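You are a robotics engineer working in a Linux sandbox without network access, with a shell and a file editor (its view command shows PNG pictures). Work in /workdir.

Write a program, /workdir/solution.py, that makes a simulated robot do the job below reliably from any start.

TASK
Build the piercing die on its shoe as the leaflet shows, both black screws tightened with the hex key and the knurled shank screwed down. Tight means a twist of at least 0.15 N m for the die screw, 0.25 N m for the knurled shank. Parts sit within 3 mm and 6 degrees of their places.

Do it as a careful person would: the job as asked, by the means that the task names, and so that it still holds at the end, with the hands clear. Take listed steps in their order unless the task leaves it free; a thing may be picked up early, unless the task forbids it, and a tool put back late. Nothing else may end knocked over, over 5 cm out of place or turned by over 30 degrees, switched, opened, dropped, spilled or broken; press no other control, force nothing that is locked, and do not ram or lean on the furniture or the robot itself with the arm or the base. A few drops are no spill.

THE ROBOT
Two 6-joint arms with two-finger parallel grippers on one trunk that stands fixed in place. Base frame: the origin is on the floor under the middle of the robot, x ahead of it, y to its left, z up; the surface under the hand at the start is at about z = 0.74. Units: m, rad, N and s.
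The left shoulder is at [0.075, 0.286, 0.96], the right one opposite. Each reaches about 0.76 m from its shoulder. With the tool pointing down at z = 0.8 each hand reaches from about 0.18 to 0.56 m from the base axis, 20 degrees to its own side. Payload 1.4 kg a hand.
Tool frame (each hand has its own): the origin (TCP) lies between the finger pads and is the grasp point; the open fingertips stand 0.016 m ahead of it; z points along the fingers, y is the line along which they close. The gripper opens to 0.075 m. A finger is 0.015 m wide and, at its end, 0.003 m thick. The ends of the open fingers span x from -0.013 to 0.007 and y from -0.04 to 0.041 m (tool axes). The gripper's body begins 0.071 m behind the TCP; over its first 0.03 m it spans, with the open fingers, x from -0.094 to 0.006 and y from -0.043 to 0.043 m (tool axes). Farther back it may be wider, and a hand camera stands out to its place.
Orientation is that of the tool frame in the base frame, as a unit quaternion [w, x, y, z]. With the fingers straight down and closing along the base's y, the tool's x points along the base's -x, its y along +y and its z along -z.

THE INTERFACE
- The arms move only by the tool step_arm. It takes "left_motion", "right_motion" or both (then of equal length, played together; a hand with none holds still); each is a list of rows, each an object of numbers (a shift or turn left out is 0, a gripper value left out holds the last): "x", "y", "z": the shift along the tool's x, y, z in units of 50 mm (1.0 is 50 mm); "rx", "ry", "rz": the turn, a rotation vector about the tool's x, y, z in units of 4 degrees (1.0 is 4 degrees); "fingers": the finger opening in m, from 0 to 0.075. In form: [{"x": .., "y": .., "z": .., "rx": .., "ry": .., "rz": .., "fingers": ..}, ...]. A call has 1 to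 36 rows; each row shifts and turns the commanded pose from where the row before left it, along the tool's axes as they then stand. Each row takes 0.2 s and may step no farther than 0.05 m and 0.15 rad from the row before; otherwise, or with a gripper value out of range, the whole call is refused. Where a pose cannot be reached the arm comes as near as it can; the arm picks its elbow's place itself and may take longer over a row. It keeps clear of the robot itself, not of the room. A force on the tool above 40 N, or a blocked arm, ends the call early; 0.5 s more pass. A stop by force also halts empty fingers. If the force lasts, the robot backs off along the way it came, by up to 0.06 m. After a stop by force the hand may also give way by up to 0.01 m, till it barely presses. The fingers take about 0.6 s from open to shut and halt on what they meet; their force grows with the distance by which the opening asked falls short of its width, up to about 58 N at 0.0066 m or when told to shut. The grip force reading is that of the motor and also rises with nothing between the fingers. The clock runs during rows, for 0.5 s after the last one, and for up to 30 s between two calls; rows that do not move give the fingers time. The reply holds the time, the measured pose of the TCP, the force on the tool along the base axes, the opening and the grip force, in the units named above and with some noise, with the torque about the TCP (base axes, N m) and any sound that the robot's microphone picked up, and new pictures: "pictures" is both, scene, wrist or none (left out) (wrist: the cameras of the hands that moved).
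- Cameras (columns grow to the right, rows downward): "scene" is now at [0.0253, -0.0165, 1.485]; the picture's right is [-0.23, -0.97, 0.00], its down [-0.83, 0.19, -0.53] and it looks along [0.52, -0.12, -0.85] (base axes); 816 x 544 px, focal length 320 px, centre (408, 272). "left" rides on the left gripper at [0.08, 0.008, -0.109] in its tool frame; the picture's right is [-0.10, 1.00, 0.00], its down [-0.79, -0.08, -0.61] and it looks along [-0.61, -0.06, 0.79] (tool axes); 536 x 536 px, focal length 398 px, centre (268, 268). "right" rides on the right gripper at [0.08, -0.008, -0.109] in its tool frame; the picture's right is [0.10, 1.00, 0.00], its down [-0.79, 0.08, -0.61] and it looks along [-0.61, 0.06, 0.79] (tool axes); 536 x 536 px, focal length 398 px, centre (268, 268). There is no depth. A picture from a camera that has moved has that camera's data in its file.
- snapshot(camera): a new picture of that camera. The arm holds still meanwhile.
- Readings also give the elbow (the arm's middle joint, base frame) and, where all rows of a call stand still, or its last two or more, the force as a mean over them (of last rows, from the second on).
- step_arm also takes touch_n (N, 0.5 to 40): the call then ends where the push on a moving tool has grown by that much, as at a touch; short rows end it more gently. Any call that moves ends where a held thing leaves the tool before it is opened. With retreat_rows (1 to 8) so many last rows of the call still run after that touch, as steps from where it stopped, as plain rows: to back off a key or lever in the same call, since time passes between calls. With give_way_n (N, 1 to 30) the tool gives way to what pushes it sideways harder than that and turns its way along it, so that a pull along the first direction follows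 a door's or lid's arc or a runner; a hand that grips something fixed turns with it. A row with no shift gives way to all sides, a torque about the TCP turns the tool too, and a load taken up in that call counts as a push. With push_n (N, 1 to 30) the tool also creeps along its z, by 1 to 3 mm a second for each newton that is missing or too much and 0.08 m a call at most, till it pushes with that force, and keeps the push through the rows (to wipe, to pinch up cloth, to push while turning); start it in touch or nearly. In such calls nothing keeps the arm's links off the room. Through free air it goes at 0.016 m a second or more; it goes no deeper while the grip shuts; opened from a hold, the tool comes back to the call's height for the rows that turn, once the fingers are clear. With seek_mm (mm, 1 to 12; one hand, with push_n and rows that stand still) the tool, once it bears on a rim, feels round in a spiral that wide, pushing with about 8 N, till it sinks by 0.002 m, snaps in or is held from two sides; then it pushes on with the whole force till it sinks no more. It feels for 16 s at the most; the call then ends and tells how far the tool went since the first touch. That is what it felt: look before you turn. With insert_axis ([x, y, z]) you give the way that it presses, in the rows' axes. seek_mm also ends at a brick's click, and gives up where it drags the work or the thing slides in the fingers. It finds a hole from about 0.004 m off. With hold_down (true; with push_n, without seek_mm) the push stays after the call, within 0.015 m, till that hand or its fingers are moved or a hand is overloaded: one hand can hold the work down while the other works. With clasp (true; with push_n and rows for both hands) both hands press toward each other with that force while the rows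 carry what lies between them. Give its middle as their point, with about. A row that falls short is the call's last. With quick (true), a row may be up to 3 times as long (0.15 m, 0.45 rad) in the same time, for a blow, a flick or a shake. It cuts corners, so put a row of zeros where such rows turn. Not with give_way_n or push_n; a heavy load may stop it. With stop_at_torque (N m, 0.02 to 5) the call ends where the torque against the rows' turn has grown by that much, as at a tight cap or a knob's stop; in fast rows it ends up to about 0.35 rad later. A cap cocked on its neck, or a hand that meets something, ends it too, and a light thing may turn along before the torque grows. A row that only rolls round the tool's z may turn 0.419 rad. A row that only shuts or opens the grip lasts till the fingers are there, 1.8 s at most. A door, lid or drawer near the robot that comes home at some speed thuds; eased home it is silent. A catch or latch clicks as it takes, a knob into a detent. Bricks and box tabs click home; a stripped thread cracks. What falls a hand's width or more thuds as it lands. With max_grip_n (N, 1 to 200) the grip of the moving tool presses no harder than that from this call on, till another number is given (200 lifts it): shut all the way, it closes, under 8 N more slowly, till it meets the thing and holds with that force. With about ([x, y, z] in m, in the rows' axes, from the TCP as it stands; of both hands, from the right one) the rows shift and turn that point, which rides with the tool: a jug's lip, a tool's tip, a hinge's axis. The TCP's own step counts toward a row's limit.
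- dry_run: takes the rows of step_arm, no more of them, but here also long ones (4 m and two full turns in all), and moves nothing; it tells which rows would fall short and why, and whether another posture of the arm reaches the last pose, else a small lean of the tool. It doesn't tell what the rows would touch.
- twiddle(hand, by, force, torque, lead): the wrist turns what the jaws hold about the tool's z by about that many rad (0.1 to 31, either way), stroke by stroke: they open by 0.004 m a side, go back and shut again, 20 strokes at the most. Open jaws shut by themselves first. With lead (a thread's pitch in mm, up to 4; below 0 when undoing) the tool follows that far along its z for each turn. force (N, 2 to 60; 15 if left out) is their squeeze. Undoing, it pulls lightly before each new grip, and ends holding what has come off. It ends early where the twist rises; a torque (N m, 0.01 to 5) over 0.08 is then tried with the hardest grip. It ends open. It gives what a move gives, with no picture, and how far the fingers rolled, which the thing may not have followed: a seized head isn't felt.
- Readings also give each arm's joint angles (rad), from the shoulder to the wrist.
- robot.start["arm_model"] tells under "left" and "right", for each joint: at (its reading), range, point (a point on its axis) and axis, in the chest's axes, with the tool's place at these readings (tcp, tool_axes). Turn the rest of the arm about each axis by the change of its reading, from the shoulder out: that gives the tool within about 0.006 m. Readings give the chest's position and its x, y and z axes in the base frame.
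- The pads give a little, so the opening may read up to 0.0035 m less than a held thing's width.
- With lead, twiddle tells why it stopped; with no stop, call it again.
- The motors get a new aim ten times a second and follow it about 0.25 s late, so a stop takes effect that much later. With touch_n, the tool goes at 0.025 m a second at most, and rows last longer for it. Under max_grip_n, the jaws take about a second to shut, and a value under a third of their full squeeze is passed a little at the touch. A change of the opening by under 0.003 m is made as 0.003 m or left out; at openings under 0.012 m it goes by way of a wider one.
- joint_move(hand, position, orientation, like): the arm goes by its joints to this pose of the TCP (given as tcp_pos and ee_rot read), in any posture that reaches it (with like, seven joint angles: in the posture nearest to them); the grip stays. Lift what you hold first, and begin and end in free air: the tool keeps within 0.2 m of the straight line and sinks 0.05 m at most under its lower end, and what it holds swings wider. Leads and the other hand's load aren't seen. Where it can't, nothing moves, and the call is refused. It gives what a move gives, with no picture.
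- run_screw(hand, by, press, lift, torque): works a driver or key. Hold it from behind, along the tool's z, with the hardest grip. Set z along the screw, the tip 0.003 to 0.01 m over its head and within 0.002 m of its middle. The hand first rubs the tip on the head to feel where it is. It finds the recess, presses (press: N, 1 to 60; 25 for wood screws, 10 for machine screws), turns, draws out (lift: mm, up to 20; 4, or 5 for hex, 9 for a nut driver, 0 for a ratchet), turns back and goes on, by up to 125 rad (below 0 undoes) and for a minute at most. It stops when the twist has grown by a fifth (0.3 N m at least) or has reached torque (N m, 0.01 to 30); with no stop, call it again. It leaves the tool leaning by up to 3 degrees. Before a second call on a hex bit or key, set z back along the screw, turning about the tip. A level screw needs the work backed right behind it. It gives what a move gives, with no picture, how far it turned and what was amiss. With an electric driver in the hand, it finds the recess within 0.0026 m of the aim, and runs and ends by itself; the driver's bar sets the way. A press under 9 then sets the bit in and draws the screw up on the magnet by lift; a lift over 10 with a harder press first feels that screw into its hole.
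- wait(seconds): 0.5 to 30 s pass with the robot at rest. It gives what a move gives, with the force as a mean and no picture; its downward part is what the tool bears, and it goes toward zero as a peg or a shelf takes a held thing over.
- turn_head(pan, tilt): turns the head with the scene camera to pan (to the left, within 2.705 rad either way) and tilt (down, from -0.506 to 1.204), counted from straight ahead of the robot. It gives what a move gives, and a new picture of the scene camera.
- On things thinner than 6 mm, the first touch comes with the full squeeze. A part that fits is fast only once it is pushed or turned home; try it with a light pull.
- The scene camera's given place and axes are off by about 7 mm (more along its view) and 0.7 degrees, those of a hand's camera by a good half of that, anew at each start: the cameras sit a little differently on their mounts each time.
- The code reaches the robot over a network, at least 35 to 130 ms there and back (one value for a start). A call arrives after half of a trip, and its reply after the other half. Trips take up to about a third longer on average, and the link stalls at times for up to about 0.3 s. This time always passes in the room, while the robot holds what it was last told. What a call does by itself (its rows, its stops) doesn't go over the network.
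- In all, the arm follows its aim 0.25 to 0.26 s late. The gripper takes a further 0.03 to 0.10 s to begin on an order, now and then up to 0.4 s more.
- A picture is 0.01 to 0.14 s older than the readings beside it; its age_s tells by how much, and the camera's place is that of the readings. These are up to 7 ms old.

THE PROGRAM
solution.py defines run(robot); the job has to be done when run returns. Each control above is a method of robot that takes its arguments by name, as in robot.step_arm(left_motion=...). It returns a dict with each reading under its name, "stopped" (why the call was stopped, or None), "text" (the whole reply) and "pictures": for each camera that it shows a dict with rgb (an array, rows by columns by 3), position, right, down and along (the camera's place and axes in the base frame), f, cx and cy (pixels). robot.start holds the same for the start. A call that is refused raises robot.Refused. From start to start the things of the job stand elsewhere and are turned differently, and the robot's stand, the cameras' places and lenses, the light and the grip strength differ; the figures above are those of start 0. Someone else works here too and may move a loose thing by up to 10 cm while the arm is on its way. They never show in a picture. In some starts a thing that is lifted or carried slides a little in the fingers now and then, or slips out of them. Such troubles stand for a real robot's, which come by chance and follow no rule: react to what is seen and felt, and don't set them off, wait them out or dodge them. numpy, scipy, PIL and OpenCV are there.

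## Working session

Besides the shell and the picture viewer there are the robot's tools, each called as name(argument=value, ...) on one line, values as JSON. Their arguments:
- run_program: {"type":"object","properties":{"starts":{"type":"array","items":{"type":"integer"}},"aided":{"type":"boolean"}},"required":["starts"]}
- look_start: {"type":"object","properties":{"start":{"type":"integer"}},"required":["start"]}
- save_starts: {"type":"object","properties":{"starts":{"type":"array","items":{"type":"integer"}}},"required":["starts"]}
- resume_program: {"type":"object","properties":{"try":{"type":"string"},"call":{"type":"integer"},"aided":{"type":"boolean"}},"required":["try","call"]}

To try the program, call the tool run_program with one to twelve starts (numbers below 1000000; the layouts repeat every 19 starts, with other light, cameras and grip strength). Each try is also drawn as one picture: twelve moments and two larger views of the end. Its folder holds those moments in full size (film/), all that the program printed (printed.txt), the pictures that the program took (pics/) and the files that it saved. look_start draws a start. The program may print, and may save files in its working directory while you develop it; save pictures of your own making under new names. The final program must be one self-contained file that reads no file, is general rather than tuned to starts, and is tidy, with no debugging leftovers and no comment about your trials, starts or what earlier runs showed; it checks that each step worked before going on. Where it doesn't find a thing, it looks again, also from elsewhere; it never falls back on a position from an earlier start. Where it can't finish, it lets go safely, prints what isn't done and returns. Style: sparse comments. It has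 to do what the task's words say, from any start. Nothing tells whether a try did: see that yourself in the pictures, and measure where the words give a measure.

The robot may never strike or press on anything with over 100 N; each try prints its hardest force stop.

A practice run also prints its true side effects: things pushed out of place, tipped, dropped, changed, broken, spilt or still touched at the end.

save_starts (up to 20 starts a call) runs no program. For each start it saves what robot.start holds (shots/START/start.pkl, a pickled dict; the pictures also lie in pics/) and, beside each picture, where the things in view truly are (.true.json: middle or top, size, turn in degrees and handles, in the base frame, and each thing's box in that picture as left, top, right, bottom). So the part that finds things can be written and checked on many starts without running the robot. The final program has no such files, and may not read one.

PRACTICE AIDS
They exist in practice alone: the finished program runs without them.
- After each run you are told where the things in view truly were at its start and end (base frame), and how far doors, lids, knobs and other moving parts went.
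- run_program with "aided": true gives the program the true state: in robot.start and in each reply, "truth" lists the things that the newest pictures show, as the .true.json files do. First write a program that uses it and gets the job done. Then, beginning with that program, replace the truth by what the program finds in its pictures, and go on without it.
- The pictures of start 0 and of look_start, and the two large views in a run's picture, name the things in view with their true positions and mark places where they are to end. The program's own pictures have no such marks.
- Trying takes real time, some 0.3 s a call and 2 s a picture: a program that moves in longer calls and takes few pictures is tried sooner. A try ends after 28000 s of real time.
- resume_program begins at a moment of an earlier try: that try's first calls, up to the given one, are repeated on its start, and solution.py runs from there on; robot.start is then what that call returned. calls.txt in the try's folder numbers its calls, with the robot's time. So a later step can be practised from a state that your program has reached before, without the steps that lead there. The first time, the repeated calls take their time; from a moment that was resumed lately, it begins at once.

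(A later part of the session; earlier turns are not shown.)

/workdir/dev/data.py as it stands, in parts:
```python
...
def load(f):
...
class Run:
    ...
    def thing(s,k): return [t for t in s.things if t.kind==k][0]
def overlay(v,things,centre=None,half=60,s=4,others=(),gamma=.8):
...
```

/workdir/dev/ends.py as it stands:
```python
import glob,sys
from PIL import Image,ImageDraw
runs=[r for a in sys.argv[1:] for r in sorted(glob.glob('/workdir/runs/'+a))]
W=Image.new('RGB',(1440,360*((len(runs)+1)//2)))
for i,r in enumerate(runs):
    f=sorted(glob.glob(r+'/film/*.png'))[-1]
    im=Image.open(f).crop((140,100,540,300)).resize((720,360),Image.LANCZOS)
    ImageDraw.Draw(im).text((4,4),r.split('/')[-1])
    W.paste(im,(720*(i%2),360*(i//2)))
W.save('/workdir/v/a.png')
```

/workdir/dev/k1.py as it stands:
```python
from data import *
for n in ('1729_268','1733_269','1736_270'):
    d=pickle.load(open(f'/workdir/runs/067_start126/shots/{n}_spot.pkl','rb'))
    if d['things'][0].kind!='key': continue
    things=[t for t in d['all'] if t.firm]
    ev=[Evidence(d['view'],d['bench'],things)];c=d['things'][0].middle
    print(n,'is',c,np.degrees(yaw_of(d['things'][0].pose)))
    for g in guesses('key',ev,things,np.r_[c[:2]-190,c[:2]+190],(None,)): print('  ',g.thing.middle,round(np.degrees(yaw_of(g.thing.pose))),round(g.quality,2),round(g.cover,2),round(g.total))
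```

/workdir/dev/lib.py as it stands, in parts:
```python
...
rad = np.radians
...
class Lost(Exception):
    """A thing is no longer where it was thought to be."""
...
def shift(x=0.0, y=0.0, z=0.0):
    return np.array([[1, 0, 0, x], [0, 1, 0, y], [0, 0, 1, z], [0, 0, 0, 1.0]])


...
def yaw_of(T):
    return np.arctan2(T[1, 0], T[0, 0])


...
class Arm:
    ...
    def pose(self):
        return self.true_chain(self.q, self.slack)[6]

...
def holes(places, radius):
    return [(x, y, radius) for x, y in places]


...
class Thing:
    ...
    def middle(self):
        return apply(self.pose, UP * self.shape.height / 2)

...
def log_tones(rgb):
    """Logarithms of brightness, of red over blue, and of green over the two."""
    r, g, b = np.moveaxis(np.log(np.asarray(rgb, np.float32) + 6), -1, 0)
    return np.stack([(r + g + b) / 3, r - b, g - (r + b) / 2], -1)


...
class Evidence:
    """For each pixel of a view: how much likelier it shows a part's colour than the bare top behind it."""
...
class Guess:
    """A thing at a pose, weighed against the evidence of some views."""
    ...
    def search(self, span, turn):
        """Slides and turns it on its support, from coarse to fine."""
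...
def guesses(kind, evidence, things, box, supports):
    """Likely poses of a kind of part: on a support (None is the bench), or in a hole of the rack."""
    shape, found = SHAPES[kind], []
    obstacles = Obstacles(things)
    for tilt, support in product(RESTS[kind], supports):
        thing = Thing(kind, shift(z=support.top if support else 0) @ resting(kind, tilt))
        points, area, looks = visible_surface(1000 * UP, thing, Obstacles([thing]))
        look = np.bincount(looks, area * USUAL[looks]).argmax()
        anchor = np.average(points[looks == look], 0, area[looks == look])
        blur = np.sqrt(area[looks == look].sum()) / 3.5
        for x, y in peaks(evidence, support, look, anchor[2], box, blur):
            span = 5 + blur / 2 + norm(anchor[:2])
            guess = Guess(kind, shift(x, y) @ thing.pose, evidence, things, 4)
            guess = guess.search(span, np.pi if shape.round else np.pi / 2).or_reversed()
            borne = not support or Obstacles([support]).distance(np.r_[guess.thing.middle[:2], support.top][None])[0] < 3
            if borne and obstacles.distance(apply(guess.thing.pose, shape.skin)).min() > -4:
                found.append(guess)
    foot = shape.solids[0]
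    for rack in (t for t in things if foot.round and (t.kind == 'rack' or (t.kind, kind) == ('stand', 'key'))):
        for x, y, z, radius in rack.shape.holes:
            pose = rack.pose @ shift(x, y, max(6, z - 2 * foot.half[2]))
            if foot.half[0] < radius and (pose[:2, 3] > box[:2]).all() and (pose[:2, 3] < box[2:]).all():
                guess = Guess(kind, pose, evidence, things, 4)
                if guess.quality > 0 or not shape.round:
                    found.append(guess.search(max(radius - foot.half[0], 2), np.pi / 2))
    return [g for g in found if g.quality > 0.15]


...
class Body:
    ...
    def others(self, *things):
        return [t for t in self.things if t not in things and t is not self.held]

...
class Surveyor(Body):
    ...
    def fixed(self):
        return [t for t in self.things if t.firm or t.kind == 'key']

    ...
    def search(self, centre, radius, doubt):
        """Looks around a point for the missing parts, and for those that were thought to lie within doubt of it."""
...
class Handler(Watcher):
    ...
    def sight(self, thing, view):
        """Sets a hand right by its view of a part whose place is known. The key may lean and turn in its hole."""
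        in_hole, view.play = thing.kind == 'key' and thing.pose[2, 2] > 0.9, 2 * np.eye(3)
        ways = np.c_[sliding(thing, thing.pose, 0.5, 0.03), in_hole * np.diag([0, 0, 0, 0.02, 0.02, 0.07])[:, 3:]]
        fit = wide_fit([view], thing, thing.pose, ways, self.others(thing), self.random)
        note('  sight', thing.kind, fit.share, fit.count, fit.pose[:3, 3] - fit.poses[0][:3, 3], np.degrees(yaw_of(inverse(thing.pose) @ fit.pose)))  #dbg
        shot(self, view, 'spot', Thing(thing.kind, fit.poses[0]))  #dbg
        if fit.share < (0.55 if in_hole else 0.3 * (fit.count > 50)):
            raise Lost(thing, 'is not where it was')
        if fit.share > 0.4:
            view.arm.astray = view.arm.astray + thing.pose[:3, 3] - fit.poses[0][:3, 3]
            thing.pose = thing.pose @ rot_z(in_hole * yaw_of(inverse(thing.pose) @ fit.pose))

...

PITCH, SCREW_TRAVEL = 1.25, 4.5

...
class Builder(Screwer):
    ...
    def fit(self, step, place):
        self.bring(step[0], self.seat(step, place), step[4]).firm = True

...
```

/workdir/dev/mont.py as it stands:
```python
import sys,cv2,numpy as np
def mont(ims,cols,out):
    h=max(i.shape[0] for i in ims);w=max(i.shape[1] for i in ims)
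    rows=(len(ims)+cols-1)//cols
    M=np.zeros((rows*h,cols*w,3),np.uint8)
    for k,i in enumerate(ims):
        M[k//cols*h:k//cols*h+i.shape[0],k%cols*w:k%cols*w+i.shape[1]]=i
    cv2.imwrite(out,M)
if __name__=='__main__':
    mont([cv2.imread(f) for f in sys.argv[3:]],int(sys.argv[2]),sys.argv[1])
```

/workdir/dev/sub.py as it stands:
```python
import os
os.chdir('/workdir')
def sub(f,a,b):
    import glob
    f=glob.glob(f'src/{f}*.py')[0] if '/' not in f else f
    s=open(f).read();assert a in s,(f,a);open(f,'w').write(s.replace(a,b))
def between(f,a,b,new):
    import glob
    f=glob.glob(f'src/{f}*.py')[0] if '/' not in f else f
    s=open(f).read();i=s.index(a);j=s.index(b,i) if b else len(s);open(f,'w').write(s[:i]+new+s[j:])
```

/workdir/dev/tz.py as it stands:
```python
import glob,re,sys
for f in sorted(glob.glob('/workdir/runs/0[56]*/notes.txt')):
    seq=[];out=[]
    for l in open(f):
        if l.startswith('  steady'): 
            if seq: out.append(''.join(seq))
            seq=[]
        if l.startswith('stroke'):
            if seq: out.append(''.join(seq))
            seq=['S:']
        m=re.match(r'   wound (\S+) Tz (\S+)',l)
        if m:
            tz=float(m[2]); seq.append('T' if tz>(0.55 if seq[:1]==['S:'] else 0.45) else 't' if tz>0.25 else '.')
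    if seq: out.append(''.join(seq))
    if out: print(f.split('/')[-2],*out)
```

View /workdir/v/a.png

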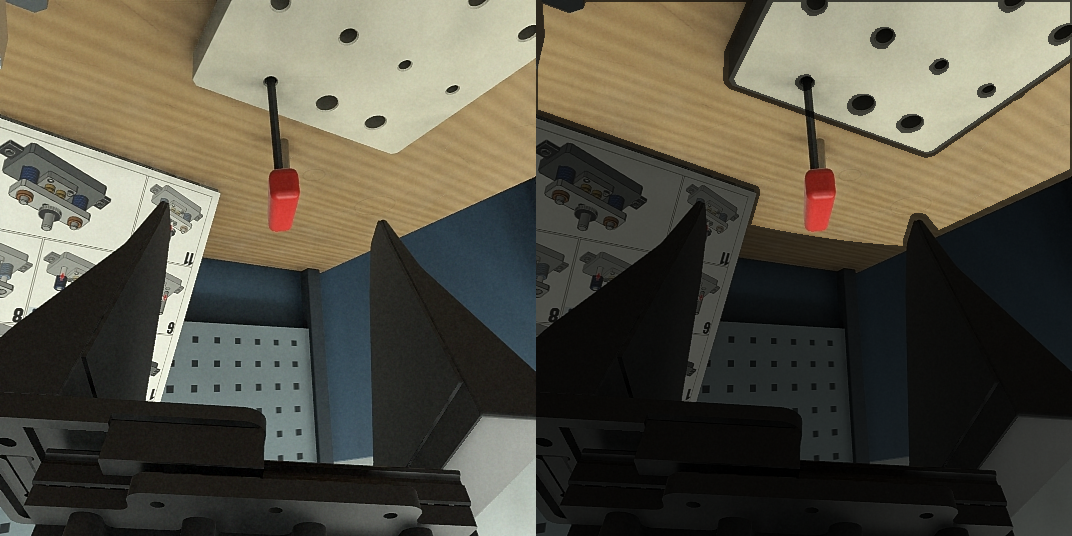

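```bash
cd /workdir/dev; export OMP_NUM_THREADS=1; cat > k2.py <<'E'
from data import *
for n in ('1729_268',):
  d=pickle.load(open(f'/workdir/runs/067_start126/shots/{n}_spot.pkl','rb'))
  things=[t for t in d['all'] if t.firm]
  ev=[Evidence(d['view'],d['bench'],things)];c=d['things'][0].middle
  rack=[t for t in things if t.kind=='rack'][0]
  x,y,z,r=rack.shape.holes[8]
  for span in (2,6,10,14):
    g=Guess('key',rack.pose@shift(x,y,6),ev,things,4).search(span,np.pi/2)
    print(span,g.thing.middle.round(),round(np.degrees(yaw_of(g.thing.pose))),round(g.quality,2),round(g.cover,2))
  v=d['view']
  t=log_tones(v.image)
  print('red',t[185:220,278:292].reshape(-1,3).mean(0)-t[120:150,320:350].reshape(-1,3).mean(0), 'black', t[100:160,276:277].reshape(-1,3).mean(0))
  print([ (k, type(x)) for k,x in d.items()])
  cv2.imwrite('/workdir/v/a.png',overlay(v,[g.thing],half=110))
E
python k2.py; ls /workdir/runs/067_start126/shots | tail -20; grep -n -A40 "is not where it was" /workdir/runs/067_start126/notes.txt | cut -c1-200 | head -80
```

```text
2 [548. 151.  65.] 22 0.08 0.95
6 [549. 154.  65.] 22 0.71 0.97
10 [547. 154.  65.] 28 1.1 0.96
14 [555. 157.  65.] 20 1.1 0.95
red [-0.59  0.91 -0.55] black [3.71 0.16 0.07]
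[('view', <class 'lib.View'>), ('tag', <class 'str'>), ('things', <class 'tuple'>), ('all', <class 'list'>), ('held', <class 'NoneType'>), ('grip', <class 'numpy.ndarray'>), ('bench', <class 'numpy.ndarray'>)]
1935_291_track.pkl
1935_291_track.png
1935_292_track.pkl
1935_292_track.png
1949_293_track.pkl
1949_293_track.png
1949_294_track.pkl
1949_294_track.png
1949_295_track.pkl
1949_295_track.png
1959_296_seat.pkl
1959_296_seat.png
1959_297_seat.pkl
1959_297_seat.png
1959_298_seat.pkl
1959_298_seat.png
2031_299_seat.pkl
2031_299_seat.png
2036_300_spot.pkl
2036_300_spot.png
1178:LOST the key is not where it was
1179-sweep 62 11 4 0
1180-  lag right [-4.29  2.45  0.76] [-0.24 -0.31  0.77] None
1181-sweep 287 25 52 24
1182-  lag right [-2.01  1.3   4.77] [-0.24  0.44  1.12] None
1183-  settle 2 [-5.6 -2.  -0.8] [-0.06 -0.02 -0.03]
1184-sweep 557 36 164 27
1185-sweep 557 36 162 23
1186-  lag right [-3.75 -2.04  3.9 ] [-0.91 -1.12  1.33] None
1187-sweep 557 36 175 23
1188-GAVE UP no key is to be seen
1189-== state 2554 
```

```bash
cd /workdir; cat src/m7_plan.py; sed -n 68,152p src/m8_hands.py
```

```text
# ---------------------------------------------------------------- choosing grasps

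# Which solids of a part the fingers may take, and how far under their tops.
GRIPPED = {'pin': {0: (7, 10, 14)}, 'button': {1: (3, 5), 0: (7, 10)}, 'screw': {1: (2.5, 4.5), 0: (11, 14)},
           'pillar': {0: (18, 35, 55)}, 'spring': {0: (10, 18)}, 'bush': {1: (3, 5), 0: (8, 11)},
           'punch': {1: (4, 6), 0: (15,)}, 'shank': {2: (10, 18), 1: (5,)}, 'block': {0: (6, 8)}, 'plate': {0: (8, 10)},
           'key': {0: (25, 40)}}
PINCHES = ((4, 14), (3, 13), (1.5, 11), (0, 8), (-3, 3))
KEY_PINCH, KEY_TURNS = (-7, 0, -1), (0, -6, 6, -12, 12, -17, 17, -22, 22)


def on_pads(points):
    x, z = points[:, 0], points[:, 2]
    return (x < 6) & (z < 15) & (z > -12) & (x > np.interp(-z, -FINGER[:, 0], FINGER[:, 1]) + 1)


class Hold:
    """A way to hold a part: the tool's pose in the part's frame, and the width between the fingers."""

    def __init__(self, pose, pinch, width, cost):
        self.pose, self.pinch, self.width, self.cost = pose, pinch, width, cost

    def askew(self, angle):
        """The tool's pose for a grip in which the jaws swing the part round by an angle."""
        point = apply(self.pose, self.pinch)
        return shift(*point) @ rot_x(angle) @ shift(*-point) @ self.pose


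HANDLE_HOLDS = [Hold(shift(z=105) @ pointing(0, rad(tilt)) @ shift(*np.negative(KEY_PINCH)), KEY_PINCH, 18, (tilt / 30) ** 2)
                for tilt in range(-16, 73, 8)]


@cache
def holds(kind):
    shape, found = SHAPES[kind], HANDLE_HOLDS * (kind == 'key')
    itself = Obstacles([Thing(kind, np.eye(4))])
    finger, hand = hand_cloud(0)
    for index, depths in GRIPPED[kind].items():
        solid = shape.solids[index]
        middle, half = solid.pose[2, 3], solid.half
        ways = [(np.pi / 2, 2 * half[0], 8)] if kind == 'key' else [(0, 2 * half[1], 0), (np.pi / 2, 2 * half[0], 2)][:1 + (kind == 'block')]
        span = np.arange(0.25 - half[2], half[2], 0.5)
        face = np.array(list(product([0] if solid.round else (-6, -3, 0, 3, 6), [0], middle + span)))
        tilts = [t for t in (*range(-160, 161, 8), 52, 60) if solid.round or abs(t) < 65]
        for (turn, width, extra), tilt, depth, (x, z) in product(ways, tilts, depths, PINCHES):
            T = rot_z(turn) @ shift(z=middle + half[2] - depth) @ pointing(0, rad(tilt)) @ shift(-x, 0, -z)
            contact = on_pads(apply(inverse(T), apply(rot_z(turn), face))).mean() * 2 * half[2]
            cloud = np.vstack([finger + (0, width / 2 + 3, 0, 0), hand])
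            collar = itself.each(apply(T, finger[:, :3] + (0, width / 2, 0)))[itself.half[:, 0, 0] > half[0]]
            if contact > 4 and (collar > 2.5).all() and (itself.distance(apply(T, cloud[:, :3]), 70) - cloud[:, 3]).min() > 1:
                found.append(Hold(T, (x, 0, z), width, extra + 14 / min(contact, 20) + max(z - 11, 0) ** 2 / 6))
    if shape.round and shape.height < 66:
        for side, (x, z) in product((-1, 1), PINCHES[:4]):
            T = shift(z=shape.height / 2) @ rot_x(side * np.pi / 2) @ shift(-x, 0, -z)
            found.append(Hold(T, (x, 0, z), shape.height, 4 + z / 4))
    return found


def variants(kind, pose, step):
    """The poses in which a part looks the same."""
    shape = SHAPES[kind]
    if not shape.round:
        turns = KEY_TURNS if kind == 'key' and pose[2, 2] > 0.9 else (0,)
        return [pose @ rot_z(rad(end + turn)) for end, turn in product((0, 180), turns)]
    if pose[2, 2] < -0.9 and kind in REVERSIBLE:
        pose = pose @ shift(z=shape.height) @ rot_x(np.pi)
    if abs(pose[2, 2]) > 0.9:
        return [pose @ rot_z(rad(a)) for a in range(0, 360, step)]
    ends = [pose] + [pose @ shift(z=shape.height) @ rot_x(np.pi)] * (kind in REVERSIBLE)
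    return [T @ rot_z(np.arctan2(T[2, 1], T[2, 0]) + rad(a)) for T in ends for a in (*range(0, 360, 15), -7, 7, 173, 187)]


class Seat:
    """A pose for a part: on a flat top, or in or on hosts, which it meets at the height of their mouth."""

    topples = False  #dbg
    def __init__(self, pose, hosts=(), mouth=None, topples=False):
        self.pose, self.hosts, self.mouth, self.topples = pose, hosts, mouth, topples

    @property
    def depth(self):
        return self.mouth - self.pose[2, 3]

    @property
    def entry(self):
        return np.r_[self.pose[:2, 3], self.mouth]


class Stance:
    """Where a hand stands at a seat, how far it rises from there, how early it lets go and how wide it opens."""
    astray, turn = np.zeros(3), 0.0

    def __init__(self, seat, arm, hold, tool, rise, drop, opening, cost, skew=0.0):
        self.seat, self.arm, self.hold, self.tool, self.skew = seat, arm, hold, tool, skew
        self.part = tool @ inverse(hold.askew(skew))
        self.rise, self.drop, self.opening, self.cost = rise, drop, opening, cost

    @property
    def away(self):
        """The empty hand's way out of the grip: up, or back where the key's handle is over the fingers."""
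        overhung = self.hold.width < 7 and self.part[2, 2] > 0.9
        return -45 * unit(self.tool[:3, 2] * (1, 1, 0)) if overhung else self.rise * UP


class Site:
    """The ways in which the hands can come straight down on a part in a seat."""

    def __init__(self, body, thing, seat, drops=(0,), others=None, skews=(0,), step=15, hold=None):
        self.body, self.seat, self.drops, self.known = body, seat, drops, {}
        pose = seat.pose
        self.holds, parts = [hold] if hold else holds(thing.kind), np.array(variants(thing.kind, pose, step))
        others = others or body.others(thing)
        self.firm = Obstacles([t for t in others if t.firm])
        self.loose = Obstacles([t for t in others if not t.firm])
        self.tools = tools = np.concatenate([parts @ np.array([h.askew(a) if a else h.pose for h in self.holds])[:, None]
                                             for a in skews], 1)
        top = apply(pose, thing.shape.vertices)[:, 2].max()
        self.rises = np.maximum(top + 26 - tools[..., 2, 3], 20 if seat.mouth is None else seat.depth + 12)
        tilt, lean = np.arccos(-tools[..., 2, 2].clip(-1, 1)), abs(tools[..., 2, 1])
        usable = (tilt < 1.45) & (lean < 0.6)
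        self.skews = np.repeat(skews, len(parts))
        awkward = 1.35 * tilt ** 2 + 8 * lean + 10 * abs(self.skews)
        if not thing.shape.round:
            awkward += np.tile((4 * parts[:, :3, 0] @ pose[:3, 1]) ** 2, len(skews))
        ends = np.array([tools[usable]] * 2)
        ends[1, :, 2, 3] += self.rises[usable]
        self.strain = {}
        for arm in body.arms:
            margin = np.zeros(usable.shape)
            margin[usable] = arm.margin(ends).min(0)
            self.strain[arm] = np.where(margin > 0.015, 0.12 / margin.clip(0.01, 0.6) + awkward, np.inf)

    def stance(self, arm, index):
        if (arm, index) not in self.known:
            self.known[arm, index] = self.search(arm, index)
        return self.known[arm, index]

    def search(self, arm, index):
        hold, strain, best = self.holds[index], self.strain[arm][index], None
        for i in np.argsort(strain)[:np.isfinite(strain).sum()]:
            for drop, room in product(self.drops, (7, 3.5, 2)):
                cost = strain[i] + 10 / room ** 2 + drop / 6
                if best and best.cost < cost + 0.1:
                    continue
                opening, rise = min(hold.width + 2 * room, 75), self.rises[index, i]
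                cost += self.crowding(arm, self.body.cloud(arm, opening, hold.width), shift(z=drop) @ self.tools[index, i], rise - drop)
                if cost < (best.cost if best else 50):
                    best = Stance(self.seat, arm, hold, self.tools[index, i], rise, drop, opening, cost, self.skews[i])
        return best

    def crowding(self, arm, cloud, T, rise):
        points, radii = apply(T, cloud[:, :3]), cloud[:, 3]
        if (points[:, 2] - radii).min() < -0.5:
            return np.inf
        firm, loose = min(6, 6 * ((points[:, 2] + 0.5) / (radii + 0.5)).min() - 5.5), 12
        for z in np.linspace(0, rise, 2 + int(rise / 22)):
            firm = min(firm, (self.firm.distance(points + z * UP, 60) - radii).min())
            if firm < -1.5:
                return np.inf
            loose = min(loose, (self.loose.distance(points + z * UP, 65) - radii).min())
            if loose < 0.8:
                return np.inf
        berth = min(self.body.berth(arm, cloud, shift(z=z) @ T) for z in (0, rise))
        if berth < 0:
            return np.inf
        return 1.8 / max(firm, 0.5) + 3 * max(0.5 - firm, 0) + 12 / loose - 1.3 + 0.3 * max(14 - berth, 0)

    def best_cost(self):
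        """The cost of the handiest stance."""
        best = transfer(self, self)
        return best[0] / 2 if best else np.inf


def transfer(source, target, bound=40.0):
    """The cheapest pair of stances that carries a part from one site to another, with its cost."""
    arms, best = list(source.strain), None
    least = np.array([source.strain[arm].min(1) + target.strain[arm].min(1) for arm in arms])
    least += [hold.cost + 0.5 for hold in source.holds]
    for side, index in zip(*np.unravel_index(np.argsort(least, None), least.shape)):
        if least[side, index] > bound:
            break
        if (a := source.stance(arms[side], index)) and (b := target.stance(arms[side], index)):
            if a.hold.cost + a.cost + b.cost < bound:
                bound = a.hold.cost + a.cost + b.cost
                best = (bound, a, b)
    return best


class Planner(Surveyor):
    """Finds a way to bring a part to a site, with a stop between where one grasp cannot do it."""

    def free_places(self, thing, count, keep_out=()):
        """Clear places on the bench, spread out, the handiest first."""
        grid = np.mgrid[180:700:15, -800:800:15, 10:11].reshape(3, -1).T.astype(float)
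        size = max(thing.shape.radius, thing.shape.height / 2)
        grid = grid[self.on_bench(grid, 35 + size)]
        obstacles = Obstacles([*self.others(thing), *keep_out])
        room = np.minimum(obstacles.distance(grid, 200), obstacles.distance(grid + 40 * UP, 200)) - size
        reach = np.array([norm(grid[:, :2] - arm.base[:2], axis=1) for arm in self.arms])
        cost = 900 / np.clip(room, 1, 70) + np.maximum(reach - 400, 0).sum(0) / 12 + np.maximum(300 - reach, 0).sum(0) / 4
        cost[room < 14] = np.inf
        places = []
        while len(places) < count and np.isfinite(cost.min()):
            places.append(grid[cost.argmin(), :2])
            cost[norm(grid[:, :2] - places[-1], axis=1) < 70] = np.inf
        return places

    def rack_seats(self, thing, keep_out=()):
        """The free holes of the rack in which a part can stand."""
        taken, shape = Obstacles([t for t in self.things if not t.firm and t is not self.held] + list(keep_out)), thing.shape
        foot = shape.solids[0]
        for (x, y, z, radius), yaw in product(self.rack.shape.holes, range(0, 1 if shape.round else 180, 30)):
            pose = self.rack.pose @ flat(x, y, rad(yaw), max(6, z - 2 * foot.half[2]))
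            if foot.half[0] + 0.2 < radius < foot.half[0] + 2 and taken.distance(apply(pose, shape.skin)).min() > 8:
                yield Seat(pose, [self.rack], z)

    def stops(self, thing, keep_out):
        """Sites where a part can be set down on its way, each with a price for the risk."""
        kind, shape = thing.kind, thing.shape
        others = self.others(thing) + [Thing('die', self.shoe.pose)]
        for seat in self.rack_seats(thing, keep_out) if kind in ('shank', 'pillar', 'screw', 'key') else ():
            yield Site(self, thing, seat, (0, 4, 8), others), 1
        stands = thing.pose[2, 2] > 0.9 and (0 in RESTS[kind] or kind == 'key')
        on_head = thing.pose[2, 2] < -0.9 and kind not in REVERSIBLE
        for (x, y), tilt in product(self.free_places(thing, 6, keep_out), RESTS[kind]):
            if tilt == 0 or not stands and tilt < 180:
                topples = on_head and tilt > 0  # the hand cannot lean far enough to lay it flat
                for yaw in range(0, 360 if tilt else 45 if shape.round else 180, 45):
                    seat = Seat(flat(x, y, rad(yaw)) @ resting(kind, tilt + 18 * topples), topples=topples)
                    yield Site(self, thing, seat, others=others), 1.5 * (tilt > 0)

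    def seat_of(self, thing):
        if thing.seat:
            return Seat(thing.pose, thing.seat.hosts, thing.seat.mouth)
        for holder in (self.rack, self.stand):
            if Obstacles([holder]).distance(thing.pose[None, :3, 3])[0] < -2:
                return Seat(thing.pose, [holder], 25)
        return Seat(thing.pose)

    def source(self, thing, others=None):
        """The site of a part as it lies. Skewed grips are tried where square ones are awkward."""
        for limit, skew, step in ((7, 0, 15), (12, 1, 10), (0, 3, 6)):
            site = Site(self, thing, self.seat_of(thing), (0,), others, 0.2 * np.arange(-skew, skew + 1), step)
            if site.best_cost() < limit:
                break
        return site

    def in_the_way(self, thing):
        """The loose part, or else the key, that makes a part much harder to take, and the space that the hand needs."""
        cost = self.source(thing).best_cost()
        for fixed, gain in ((self.fixed(), 4), ([t for t in self.things if t.firm], 9)):
            free = self.source(thing, [t for t in fixed if t is not thing])
            if free.best_cost() < cost - gain:
                stance = transfer(free, free)[1]
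                cloud, hand = self.cloud(stance.arm, stance.opening), [shift(z=z) @ stance.tool for z in (0, stance.rise)]
                points, radii = np.vstack([apply(T, cloud[:, :3]) for T in hand]), np.tile(cloud[:, 3], 2)
                loose = [t for t in self.others(thing) if t not in fixed]
                blocker = min(loose, key=lambda t: (Obstacles([t]).distance(points, 99) - radii).min())
                return blocker, [Thing('hand', T) for T in hand]
        return None, ()

    def route(self, thing, target, direct=True, keep_out=()):
        """The cost of the best way and the stances of its first leg."""
        source = self.source(thing)
        best = direct and transfer(source, target) or (90.0, None, None)
        floor = source.best_cost() + target.best_cost() + 5
        for site, risk in self.stops(thing, keep_out) if best[0] > floor else ():
            spent = 3 + risk
            if first := transfer(source, site, min(best[0] - spent - 2.5, 40)):
                second = transfer(site, target, min(best[0] - spent - first[0], 40))
                if (total := spent + first[0] + (second[0] if second else 45)) < best[0]:
                    best = (total, *first[1:])
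        return best

    def cut_off(self, thing):
        """Whether the growing die would get between the hands and a part."""
        others, seat = [t for t in self.others(thing) if t.firm], self.seat_of(thing)
        return (Site(self, thing, seat, others=others + [Thing('die', self.shoe.pose)]).best_cost()
                > Site(self, thing, seat, others=others).best_cost() + 2.5)
            elif fit.count > 20: shot(self, view, 'nohost', *seat.hosts)  #dbg
            note('   host', view.arm.name, fit.share, fit.count, untwist(inverse(group.pose) @ fit.pose) * [1, 1, 1, 57, 57, 57], norm(view.play, axis=1))  #dbg
        return views

    def fit_in_hand(self, views, tool, grip, doubt=1.0):
        return wide_fit(views, self.held, tool @ grip, doubt * slipping(grip), self.others(), self.random)

    def fits_along(self, views, tool, fit, direction, distances):
        """Fits of the held thing from places along a line in the tool's frame."""
        grip, start = inverse(tool) @ fit.poses[0], np.r_[np.zeros(6), fit.plays]
        return [Fit(views, self.held, tool @ shift(*distance * direction) @ grip, slipping(grip) / 2, self.others(), (3, 2, 2), start)
                for distance in distances]

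    def track(self, views):
        """Sets right how the held thing sits in the fingers, and where the hand is. The first view is its own.

        Returns the share of its outline that was found.
        """
        arm, thing = self.holder, self.held
        tool = views[0].pose @ inverse(arm.eye)
        fit = self.fit_in_hand(views, tool, self.grip, self.doubt)
        for sunk in (0, 5, 10) if fit.share < 0.78 else ():
            slid = self.fit_in_hand(views, shift(z=-sunk) @ tool, self.grip, 1 if sunk else 2.5)
            if slid.share > fit.share + 0.1 and slid.share * slid.count > 1.15 * fit.share * fit.count + 8:
                note('  SLID', sunk, fit.share, fit.count, slid.share, slid.count, (slid.pose - fit.pose)[:3, 3])  #dbg
                fit = slid
        if thing.kind == 'pillar' and fit.pose[2, 2] > 0.8:  # its sides look the same when it has sunk
            slid = max(self.fits_along(views, tool, fit, -self.grip[:3, 2], range(4, 64, 4)), key=lambda fit: fit.surplus)
            note('   axial', fit.surplus, slid.surplus, (slid.pose - fit.pose)[:3, 3])  #dbg
            fit = slid if slid.surplus > fit.surplus + 5 else fit
        if fit.support < 0.5 and len(views) > 1:  # the hand's own camera barely sees depth
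            ray = unit((apply(self.grip, UP * thing.shape.height / 2) - arm.eye[:3, 3]) * (1, 0, 1))
            rivals = self.fits_along(views, tool, fit, ray, (-2, 2, -4, 4, -6, 6))
            was = fit  #dbg
            fit = max((f for f in rivals if f.share > 0.42 and f.support > fit.support + 0.18), key=lambda f: f.support, default=fit)
            if fit is not was: note('  DEPTH', was.share, was.support, fit.share, fit.support, (fit.pose - was.pose)[:3, 3])  #dbg
        before = arm.pose @ self.grip  #dbg
        if fit.share > 0.4:
            self.grip, self.doubt = inverse(tool) @ fit.poses[0], 0.6
            arm.astray = arm.astray + fit.pose[:3, 3] - (arm.pose @ self.grip)[:3, 3]
        thing.pose = arm.pose @ self.grip
        note('   track', len(views), fit.share, fit.count, fit.pose[:3, 3] - before[:3, 3], 'arm', arm.astray, np.sqrt(fit.covariance.diagonal()[:3]) if fit.share else '')  #dbg
        for view, T in zip(views, fit.poses): shot(self, view, 'track', Thing(thing.kind, T))  #dbg
        return fit.share


# ---------------------------------------------------------------- handling parts

# Where a part is tried when it lands on the rim of its hole.
PECKS = [(r * np.cos(a), r * np.sin(a)) for r, count in ((0, 2), (1.8, 6), (3.6, 10))
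         for a in np.arange(count) * 2 * np.pi / count + r]


class Handler(Watcher):
    """Picks parts up and sets them down."""

    def descend(self, arm, goal, point, offsets, tolerance=5.0, tries=3):
        """Steps down through offsets from a pose, steering a point of the tool back over its place.

        Returns the pose that has to be asked for to get there.
        """
        trim = np.zeros(3)
        for _ in range(tries):
            for offset in offsets:
                stopped = self.slide(arm, shift(*trim + offset) @ goal, 10)
                miss = apply(goal, point) + offset - apply(arm.pose, point)
                if stopped or miss[2] < -5.5 and arm.force[2] > 6:
                    note('   blocked', miss, offset, arm.force)  #dbg
                    raise Trouble(f'the {arm.name} hand lands on something')
                trim += 0.7 * np.clip(miss, -4, 4)
            note('   miss', miss)  #dbg
            if norm(miss[:2]) < tolerance:
                break
        if norm(miss) > 10:
            raise Trouble(f'the {arm.name} hand does not get to its place')
        return shift(*trim) @ goal

    def way_down(self, thing, stance, goal):
        """Offsets for the way down to a grip; they give way to what leaves a finger little room."""
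        cloud, across = self.cloud(stance.arm, stance.opening), unit(goal[:3, 1] * (1, 1, 0))
        points, walls, part = apply(goal, cloud[:, :3]), Obstacles(self.others(thing)), Obstacles([thing])

        def room(offset):
            return min(4.5, (walls.distance(points + offset, 60) - cloud[:, 3]).min(), part.distance(points + offset).min() + 1.5)
```

```bash
cd /workdir; export OMP_NUM_THREADS=1; PYTHONPATH=dev python - <<'E'
from sub import *
sub('m8b_','PITCH, SCREW_TRAVEL = 1.25, 4.5','PITCH = 1.25')
sub('m4d_',"""                if guess.quality > 0 or not shape.round:
                    found.append(guess.search(max(radius - foot.half[0], 2), np.pi / 2))""",
"""                if guess.quality > 0 or kind == 'key':
                    found.append(guess.search(9 if kind == 'key' else max(radius - foot.half[0], 2), np.pi / 2))""")
sub('m8_',"""        if fit.share < (0.55 if in_hole else 0.3 * (fit.count > 50)):
            raise Lost(thing, 'is not where it was')
""","""        if fit.share < (0.55 if in_hole else 0.3 * (fit.count > 50)):
            evidence = [Evidence(view, self.bench, [t for t in self.fixed() if t is not thing])]
            if not in_hole or Guess('key', thing.pose, evidence, self.others(thing)).search(9, rad(24)).quality < 0.5:
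                raise Lost(thing, 'is not where it was')
""")
E
grep -n "SCREW_TRAVEL" src/*.py; : > dev/RESUME; python dev/build.py dev/x_common.py dev/x_f.py; cat dev/build.py; cat dev/x_f.py; cd dev; python k1.py
```

```text
import sys,glob,re,os
os.chdir('/workdir')
final='final' in sys.argv
main=[a for a in sys.argv[1:] if a!='final']
files=sorted(f for f in glob.glob('src/m*.py') if not (main and 'main' in f))+main
s=''.join(open(f).read() for f in files)
s=s.replace('@RESUME@',open('dev/RESUME').read().strip())
if final:
    s=''.join(l for l in s.splitlines(True) if '#dbg' not in l)
    s=re.sub(r'\n{4,}','\n\n\n',s)
open('solution.py','w').write(s)
open('dev/lib.py','w').write(''.join(open(f).read() for f in sorted(glob.glob('src/m*.py'))))
compile(s,'solution.py','exec')

def run(robot):
    R='@RESUME@'
    if R:
        b=restore(Builder,robot,R.split()[0])
        if ' ' in R: b.jobs=b.jobs[:int(R.split()[1])]
    else: b=Builder(robot)
    t0=time.time()
    try:
        b.build()
    except (Trouble,Lost) as e:
        print('GAVE UP',e,b.jobs[0][0]);note('GAVE UP',e);save(b)
    b.withdraw()
    b.robot.turn_head(pan=2.6,tilt=-0.4)
    print('calls',b.calls,'real',round(time.time()-t0),'cpu',round(time.process_time()),'MB',__import__('resource').getrusage(0).ru_maxrss//1000)
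1729_268 is [546.06 152.53  64.86] 27.322860164253054
   [717.55 311.59   9.  ] 29 0.42 1.0 864
   [717.19 306.1    9.  ] 26 0.45 1.0 941
   [553.97 157.06  65.  ] 22 1.17 0.97 1963
```

run_program(starts=[135,136,137,138,139,140,141,142], aided=true)

```text
start 135: the program ran to its end; ended at 2577 s after 1719 calls; force stops 0; side effects: none; picture: runs/072_start135/film.png
truly, at the start (base frame, m): guide pillar middle [0.393, 0.32, 0.801], turned -90.0 degrees; dowel pin middle [0.231, 0.273, 0.757], turned 53.0 degrees; die button middle [0.361, 0.134, 0.749], turned 57.0 degrees; die spring middle [0.341, -0.324, 0.765], turned -91.0 degrees; guide bush middle [0.2, -0.126, 0.753], turned 93.0 degrees; punch middle [0.542, 0.072, 0.764], turned -108.0 degrees; guide pillar middle [0.393, 0.27, 0.801], turned -90.0 degrees; dowel pin middle [0.272, -0.043, 0.757], turned 32.0 degrees; die button middle [0.365, 0.4, 0.752], turned 60.0 degrees; guide bush middle [0.491, -0.109, 0.753], turned 75.0 degrees; punch middle [0.415, 0.008, 0.764], turned -28.0 degrees; die block middle [0.395, -0.191, 0.748], turned -29.0 degrees; punch plate middle [0.331, -0.423, 0.749], turned -174.0 degrees; die screw middle [0.237, -0.056, 0.745], turned -50.0 degrees; die screw middle [0.496, 0.273, 0.745], turned -112.0 degrees; knurled shank middle [0.247, 0.439, 0.759], turned -4.0 degrees
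truly, at the end (base frame, m): knurled shank middle [0.358, -0.01, 0.859], turned 72.0 degrees; red hex key middle [0.465, -0.391, 0.805], turned 90.0 degrees
Mishap: the key has slipped in the fingers.
calls 1718 real 1995 cpu 323 MB 398

start 136: the program ran to its end; ended at 2225 s after 1537 calls; force stops 0; side effects: none; picture: runs/072_start136/film.png
truly, at the start (base frame, m): guide pillar middle [0.443, 0.22, 0.801], turned -90.0 degrees; dowel pin middle [0.214, -0.033, 0.757], turned 19.0 degrees; die button middle [0.27, 0.173, 0.752], turned 64.0 degrees; die spring middle [0.275, -0.344, 0.765], turned 85.0 degrees; guide bush middle [0.586, -0.533, 0.753], turned -84.0 degrees; punch middle [0.564, -0.084, 0.764], turned 45.0 degrees; guide pillar middle [0.443, 0.17, 0.801], turned -90.0 degrees; dowel pin middle [0.381, 0.31, 0.757], turned 160.0 degrees; die button middle [0.482, -0.001, 0.752], turned -92.0 degrees; die spring middle [0.339, -0.284, 0.765], turned -128.0 degrees; guide bush middle [0.527, -0.191, 0.753], turned -89.0 degrees; punch middle [0.564, -0.021, 0.764], turned 122.0 degrees; die block middle [0.297, -0.119, 0.748], turned 11.0 degrees; punch plate middle [0.38, -0.488, 0.749], turned 91.0 degrees; die screw middle [0.441, 0.336, 0.745], turned 40.0 degrees; die screw middle [0.516, -0.066, 0.745], turned -145.0 degrees
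truly, at the end (base frame, m): guide pillar middle [0.408, -0.168, 0.8], turned -78.0 degrees; dowel pin middle [0.39, -0.133, 0.762], turned 124.0 degrees; guide bush middle [0.407, -0.052, 0.829], turned -8.0 degrees; guide pillar middle [0.408, -0.052, 0.8], turned -91.0 degrees; guide bush middle [0.408, -0.168, 0.829], turned 82.0 degrees; die block middle [0.408, -0.111, 0.773], turned 90.0 degrees; punch plate middle [0.408, -0.109, 0.824], turned -90.0 degrees; die screw middle [0.39, -0.087, 0.774], turned 179.0 degrees; knurled shank middle [0.408, -0.109, 0.859], turned 171.0 degrees
calls 1536 real 1719 cpu 212 MB 403

start 137: the program ran to its end; ended at 2300 s after 1708 calls; force stops 0; side effects: none; picture: runs/072_start137/film.png
truly, at the start (base frame, m): dowel pin middle [0.36, 0.018, 0.757], turned 19.0 degrees; die button middle [0.666, 0.149, 0.752], turned -165.0 degrees; die spring middle [0.569, -0.287, 0.765], turned 66.0 degrees; guide bush middle [0.504, -0.299, 0.753], turned 91.0 degrees; punch middle [0.314, -0.094, 0.764], turned -107.0 degrees; guide pillar middle [0.493, 0.17, 0.801], turned -90.0 degrees; dowel pin middle [0.577, 0.118, 0.757], turned -4.0 degrees; die button middle [0.272, -0.011, 0.752], turned 10.0 degrees; die spring middle [0.627, -0.001, 0.765], turned -157.0 degrees; guide bush middle [0.748, -0.41, 0.753], turned 114.0 degrees; punch middle [0.547, -0.051, 0.764], turned 103.0 degrees; die block middle [0.393, -0.288, 0.748], turned 119.0 degrees; punch plate middle [0.405, -0.465, 0.749], turned -74.0 degrees; die screw middle [0.342, -0.04, 0.745], turned 161.0 degrees; die screw middle [0.533, 0.017, 0.745], turned 152.0 degrees; knurled shank middle [0.304, -0.141, 0.759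], turned 68.0 degrees
truly, at the end (base frame, m): guide pillar middle [0.458, -0.052, 0.8], turned -89.0 degrees; die spring middle [0.459, -0.052, 0.79], turned -172.0 degrees; guide bush middle [0.458, -0.051, 0.829], turned 173.0 degrees; punch middle [0.458, -0.096, 0.819], turned 166.0 degrees; die block middle [0.458, -0.11, 0.773], turned -90.0 degrees; punch plate middle [0.458, -0.109, 0.824], turned 90.0 degrees; knurled shank middle [0.458, -0.109, 0.859], turned -120.0 degrees
calls 1707 real 1836 cpu 214 MB 406

start 138: the program ran to its end; ended at 2372 s after 1704 calls; force stops 0; side effects: none; picture: runs/072_start138/film.png
truly, at the start (base frame, m): guide pillar middle [0.443, 0.22, 0.801], turned -90.0 degrees; dowel pin middle [0.268, -0.089, 0.757], turned 175.0 degrees; die button middle [0.256, 0.218, 0.752], turned 31.0 degrees; die spring middle [0.432, -0.527, 0.765], turned -177.0 degrees; guide bush middle [0.504, -0.3, 0.753], turned -120.0 degrees; punch middle [0.506, 0.082, 0.764], turned -141.0 degrees; guide pillar middle [0.443, 0.17, 0.801], turned -90.0 degrees; dowel pin middle [0.328, -0.005, 0.757], turned -52.0 degrees; die button middle [0.292, -0.011, 0.752], turned 174.0 degrees; die spring middle [0.284, -0.247, 0.765], turned -157.0 degrees; guide bush middle [0.357, -0.277, 0.753], turned -104.0 degrees; punch middle [0.605, 0.206, 0.764], turned 135.0 degrees; die block middle [0.488, -0.389, 0.748], turned 161.0 degrees; punch plate middle [0.327, -0.341, 0.749], turned -3.0 degrees; die screw middle [0.511, 0.158, 0.745], turned -147.0 degrees; die screw middle [0.52, 0.02, 0.745], turned -23.0 degrees
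truly, at the end (base frame, m): guide pillar middle [0.408, -0.168, 0.8], turned -78.0 degrees; punch middle [0.408, -0.122, 0.819], turned 173.0 degrees; guide pillar middle [0.408, -0.052, 0.8], turned -90.0 degrees; guide bush middle [0.408, -0.168, 0.829], turned 173.0 degrees; punch middle [0.408, -0.097, 0.819], turned 106.0 degrees; punch plate middle [0.408, -0.109, 0.824], turned 90.0 degrees; knurled shank middle [0.408, -0.109, 0.859], turned 173.0 degrees
calls 1703 real 1813 cpu 218 MB 408

start 139: the program ran to its end; ended at 2574 s after 1889 calls; force stops 0; side effects: none; picture: runs/072_start139/film.png
truly, at the start (base frame, m): guide pillar middle [0.543, 0.27, 0.801], turned -90.0 degrees; dowel pin middle [0.603, 0.152, 0.757], turned 38.0 degrees; die button middle [0.339, 0.273, 0.752], turned -14.0 degrees; die spring middle [0.474, -0.258, 0.765], turned -132.0 degrees; guide bush middle [0.628, -0.336, 0.753], turned 16.0 degrees; punch middle [0.405, 0.367, 0.764], turned -26.0 degrees; guide pillar middle [0.543, 0.22, 0.801], turned -90.0 degrees; dowel pin middle [0.429, 0.021, 0.757], turned 0.0 degrees; die button middle [0.73, 0.241, 0.752], turned 157.0 degrees; die spring middle [0.609, -0.072, 0.765], turned -179.0 degrees; guide bush middle [0.415, -0.262, 0.753], turned 161.0 degrees; punch middle [0.541, -0.199, 0.764], turned 98.0 degrees; die block middle [0.629, 0.056, 0.748], turned -148.0 degrees; punch plate middle [0.466, -0.541, 0.749], turned -8.0 degrees; die screw middle [0.334, 0.219, 0.745], turned -16.0 degrees; die screw middle [0.346, 0.116, 0.745], turned 129.0 degrees
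truly, at the end (base frame, m): guide pillar middle [0.508, -0.001, 0.8], turned -77.0 degrees; die button middle [0.508, -0.073, 0.778], turned -134.0 degrees; die spring middle [0.507, -0.118, 0.79], turned -119.0 degrees; guide bush middle [0.508, -0.001, 0.829], turned 46.0 degrees; punch middle [0.508, -0.047, 0.819], turned -146.0 degrees; guide pillar middle [0.508, -0.118, 0.8], turned 179.0 degrees; dowel pin middle [0.49, -0.083, 0.762], turned -14.0 degrees; die button middle [0.508, -0.047, 0.778], turned 97.0 degrees; die spring middle [0.508, -0.001, 0.79], turned -151.0 degrees; guide bush middle [0.508, -0.117, 0.829], turned 22.0 degrees; punch middle [0.508, -0.072, 0.819], turned -36.0 degrees; die block middle [0.508, -0.06, 0.773], turned -90.0 degrees; punch plate middle [0.508, -0.059, 0.824], turned 90.0 degrees; die screw middle [0.526, -0.083, 0.774], turned 142.0 degrees; die screw middle [0.49, -0.037, 0.774], turned 108.0 degrees; knurled shank middle [0.508, -0.059, 0.859], turned 173.0 degrees
Mishap: the button lies otherwise than it seemed.
calls 1888 real 1971 cpu 193 MB 404

start 140: the program ran to its end; ended at 2506 s after 1737 calls; force stops 0; side effects: none; picture: runs/072_start140/film.png
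truly, at the start (base frame, m): guide pillar middle [0.493, 0.22, 0.801], turned -90.0 degrees; dowel pin middle [0.679, 0.254, 0.757], turned 27.0 degrees; die button middle [0.355, -0.011, 0.752], turned 60.0 degrees; die spring middle [0.543, -0.247, 0.765], turned 82.0 degrees; guide bush middle [0.648, -0.454, 0.753], turned 148.0 degrees; punch middle [0.592, 0.055, 0.764], turned 88.0 degrees; guide pillar middle [0.493, 0.17, 0.801], turned -90.0 degrees; dowel pin middle [0.675, 0.124, 0.757], turned -64.0 degrees; die button middle [0.302, -0.008, 0.752], turned -31.0 degrees; guide bush middle [0.474, -0.432, 0.753], turned 7.0 degrees; punch middle [0.55, -0.174, 0.764], turned 139.0 degrees; die block middle [0.322, -0.142, 0.748], turned -55.0 degrees; punch plate middle [0.342, -0.385, 0.749], turned -119.0 degrees; die screw middle [0.315, 0.245, 0.745], turned -135.0 degrees; die screw middle [0.555, 0.019, 0.745], turned 98.0 degrees; knurled shank middle [0.509, 0.326, 0.759], turned -160.0 degrees
truly, at the end (base frame, m): guide pillar middle [0.458, -0.052, 0.8], turned -90.0 degrees; guide bush middle [0.458, -0.052, 0.829], turned -97.0 degrees; die block middle [0.458, -0.11, 0.773], turned 90.0 degrees; punch plate middle [0.458, -0.11, 0.824], turned -90.0 degrees; die screw middle [0.44, -0.087, 0.774], turned 106.0 degrees; knurled shank middle [0.458, -0.11, 0.859], turned 159.0 degrees
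Mishap: the screw lies otherwise than it seemed.
calls 1736 real 1889 cpu 219 MB 405

start 141: the program ran to its end; ended at 2777 s after 2079 calls; force stops 0; side effects: none; picture: runs/072_start141/film.png
truly, at the start (base frame, m): guide pillar middle [0.493, 0.32, 0.801], turned -90.0 degrees; dowel pin middle [0.578, 0.173, 0.757], turned -164.0 degrees; die button middle [0.311, 0.144, 0.752], turned 121.0 degrees; die spring middle [0.607, -0.239, 0.765], turned 77.0 degrees; guide bush middle [0.518, -0.176, 0.753], turned -167.0 degrees; punch middle [0.601, 0.296, 0.764], turned -117.0 degrees; guide pillar middle [0.493, 0.27, 0.801], turned -90.0 degrees; dowel pin middle [0.329, 0.372, 0.757], turned 111.0 degrees; die button middle [0.54, 0.021, 0.752], turned 141.0 degrees; die spring middle [0.589, -0.068, 0.765], turned 35.0 degrees; guide bush middle [0.616, -0.126, 0.753], turned 105.0 degrees; punch middle [0.446, -0.161, 0.764], turned 142.0 degrees; die block middle [0.35, -0.155, 0.748], turned 166.0 degrees; punch plate middle [0.458, -0.31, 0.749], turned 104.0 degrees; die screw middle [0.285, 0.324, 0.745], turned -95.0 degrees; die screw middle [0.286, 0.267, 0.745], turned 93.0 degrees
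truly, at the end (base frame, m): guide pillar middle [0.458, 0.048, 0.8], turned -77.0 degrees; guide bush middle [0.458, -0.068, 0.829], turned 179.0 degrees; punch middle [0.458, 0.003, 0.819], turned -159.0 degrees; guide pillar middle [0.458, -0.068, 0.8], turned -76.0 degrees; guide bush middle [0.458, 0.048, 0.829], turned 139.0 degrees; die block middle [0.458, -0.01, 0.773], turned -90.0 degrees; punch plate middle [0.458, -0.01, 0.824], turned -90.0 degrees; die screw middle [0.476, -0.033, 0.774], turned 119.0 degrees; knurled shank middle [0.458, -0.01, 0.859], turned 71.0 degrees
Mishap: the key has slipped in the fingers.
Mishap: the key has slipped in the fingers.
Mishap: the shank did not come between the fingers.
calls 2078 real 2063 cpu 225 MB 407

start 142: the program ran to its end; ended at 2390 s after 1879 calls; force stops 0; side effects: none; picture: runs/072_start142/film.png
truly, at the start (base frame, m): guide pillar middle [0.543, 0.27, 0.801], turned -90.0 degrees; dowel pin middle [0.374, 0.264, 0.757], turned -3.0 degrees; die button middle [0.644, 0.185, 0.752], turned -153.0 degrees; die spring middle [0.403, -0.169, 0.765], turned -81.0 degrees; guide bush middle [0.622, -0.156, 0.753], turned 146.0 degrees; punch middle [0.447, -0.055, 0.764], turned -115.0 degrees; guide pillar middle [0.543, 0.22, 0.801], turned -90.0 degrees; dowel pin middle [0.435, 0.019, 0.757], turned 126.0 degrees; die button middle [0.582, 0.346, 0.752], turned -170.0 degrees; die spring middle [0.568, -0.197, 0.765], turned 87.0 degrees; guide bush middle [0.36, -0.431, 0.753], turned -146.0 degrees; punch middle [0.623, -0.08, 0.764], turned 107.0 degrees; die block middle [0.604, -0.339, 0.748], turned -143.0 degrees; punch plate middle [0.379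, -0.271, 0.749], turned 11.0 degrees; die screw middle [0.557, 0.079, 0.745], turned 174.0 degrees; die screw middle [0.36, 0.341, 0.745], turned -32.0 degrees
truly, at the end (base frame, m): punch middle [0.508, -0.073, 0.819], turned -113.0 degrees; die block middle [0.508, -0.06, 0.773], turned -90.0 degrees; punch plate middle [0.508, -0.06, 0.824], turned 90.0 degrees; die screw middle [0.49, -0.037, 0.774], turned 175.0 degrees; knurled shank middle [0.508, -0.06, 0.859], turned -174.0 degrees
calls 1878 real 1867 cpu 191 MB 419
```

```bash
cd /workdir; export OMP_NUM_THREADS=1; python dev/ends.py '072*'; python dev/tz.py '072*' 2>&1 | tail -30; grep -c . runs/072*/printed.txt; grep -n "TROUBLE\|LOST\|GAVE\|DOUBT\|PECK" runs/072*/notes.txt | cut -c1-160
```

```text
059_start67 .............TT ..............T.TT S:.........tT
060_start24 .............TT ............T.TT S:........T
060_start32 ............TT ........ .......T.T.TT S:...........T
060_start38 ............ .....T.TT ... ..............T..T..TT S:........T
060_start44 .................TT .............TT S:.........T
060_start49 ............TT ......... ....tTT S:........T
060_start53 .............T.TT ................ TT S:.........tT
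060_start56 ...............TT . ...... ........TT S:........T
062_start77 ................. ...TT ............TT S:........T
062_start78 ............TT ............TT S:........T
062_start80 ..................TT ............TT S:........T
062_start86 ....................T.T.TT ..............TT S:.........T
062_start88 ................ TT ...............TT S:.........tT
062_start90 ............TT .............TT S:........T
063_start102 ............TT .............TT S:........T
063_start103 ..............TT ............ ....TT S:.........tT
063_start104 ............TT ..... ...........T..TT S:.........T
063_start106 ............TT ......... ....TT S:........T
063_start111 .............tTT ......... ......TT S:........T
063_start112 .............TT .............T.....T.T...T.. TT
063_start98 ...........tTT ............TT S:........T
067_start126 .................T.T ........... ..TT S:.........T
067_start128 ...... .... ...... .....TT ... ............TT S:........T
067_start129 ............tTT ............TT S:.........tT
067_start130 ............. ...................T.T ..............T.T S:........T
067_start131 .............TT .............TT S:........T
067_start132 ........ .... .......TT ....... ......TT S:........T
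067_start133 .............TT ............. TT S:........T
067_start134 ....... .... .... ... .... ... T.T ..... .......
069_start134 .................................................................................T..........................T .................................................................................................T..T
runs/072_start135/printed.txt:2
runs/072_start136/printed.txt:1
runs/072_start137/printed.txt:1
runs/072_start138/printed.txt:1
runs/072_start139/printed.txt:2
runs/072_start140/printed.txt:2
runs/072_start141/printed.txt:4
runs/072_start142/printed.txt:1
runs/072_start135/notes.txt:811:TROUBLE the key has slipped in the fingers
runs/072_start138/notes.txt:159:  PECK 0.0 0.0 inf
runs/072_start139/notes.txt:151:  PECK 0.0 0.0 inf
runs/072_start139/notes.txt:185:TROUBLE the button lies otherwise than it seemed
runs/072_start139/notes.txt:228:  PECK 0.0 0.0 inf
runs/072_start140/notes.txt:176:TROUBLE the screw lies otherwise than it seemed
runs/072_start141/notes.txt:733:TROUBLE the key has slipped in the fingers
runs/072_start141/notes.txt:1109:TROUBLE the key has slipped in the fingers
runs/072_start141/notes.txt:1451:LOST the shank did not come between the fingers
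```

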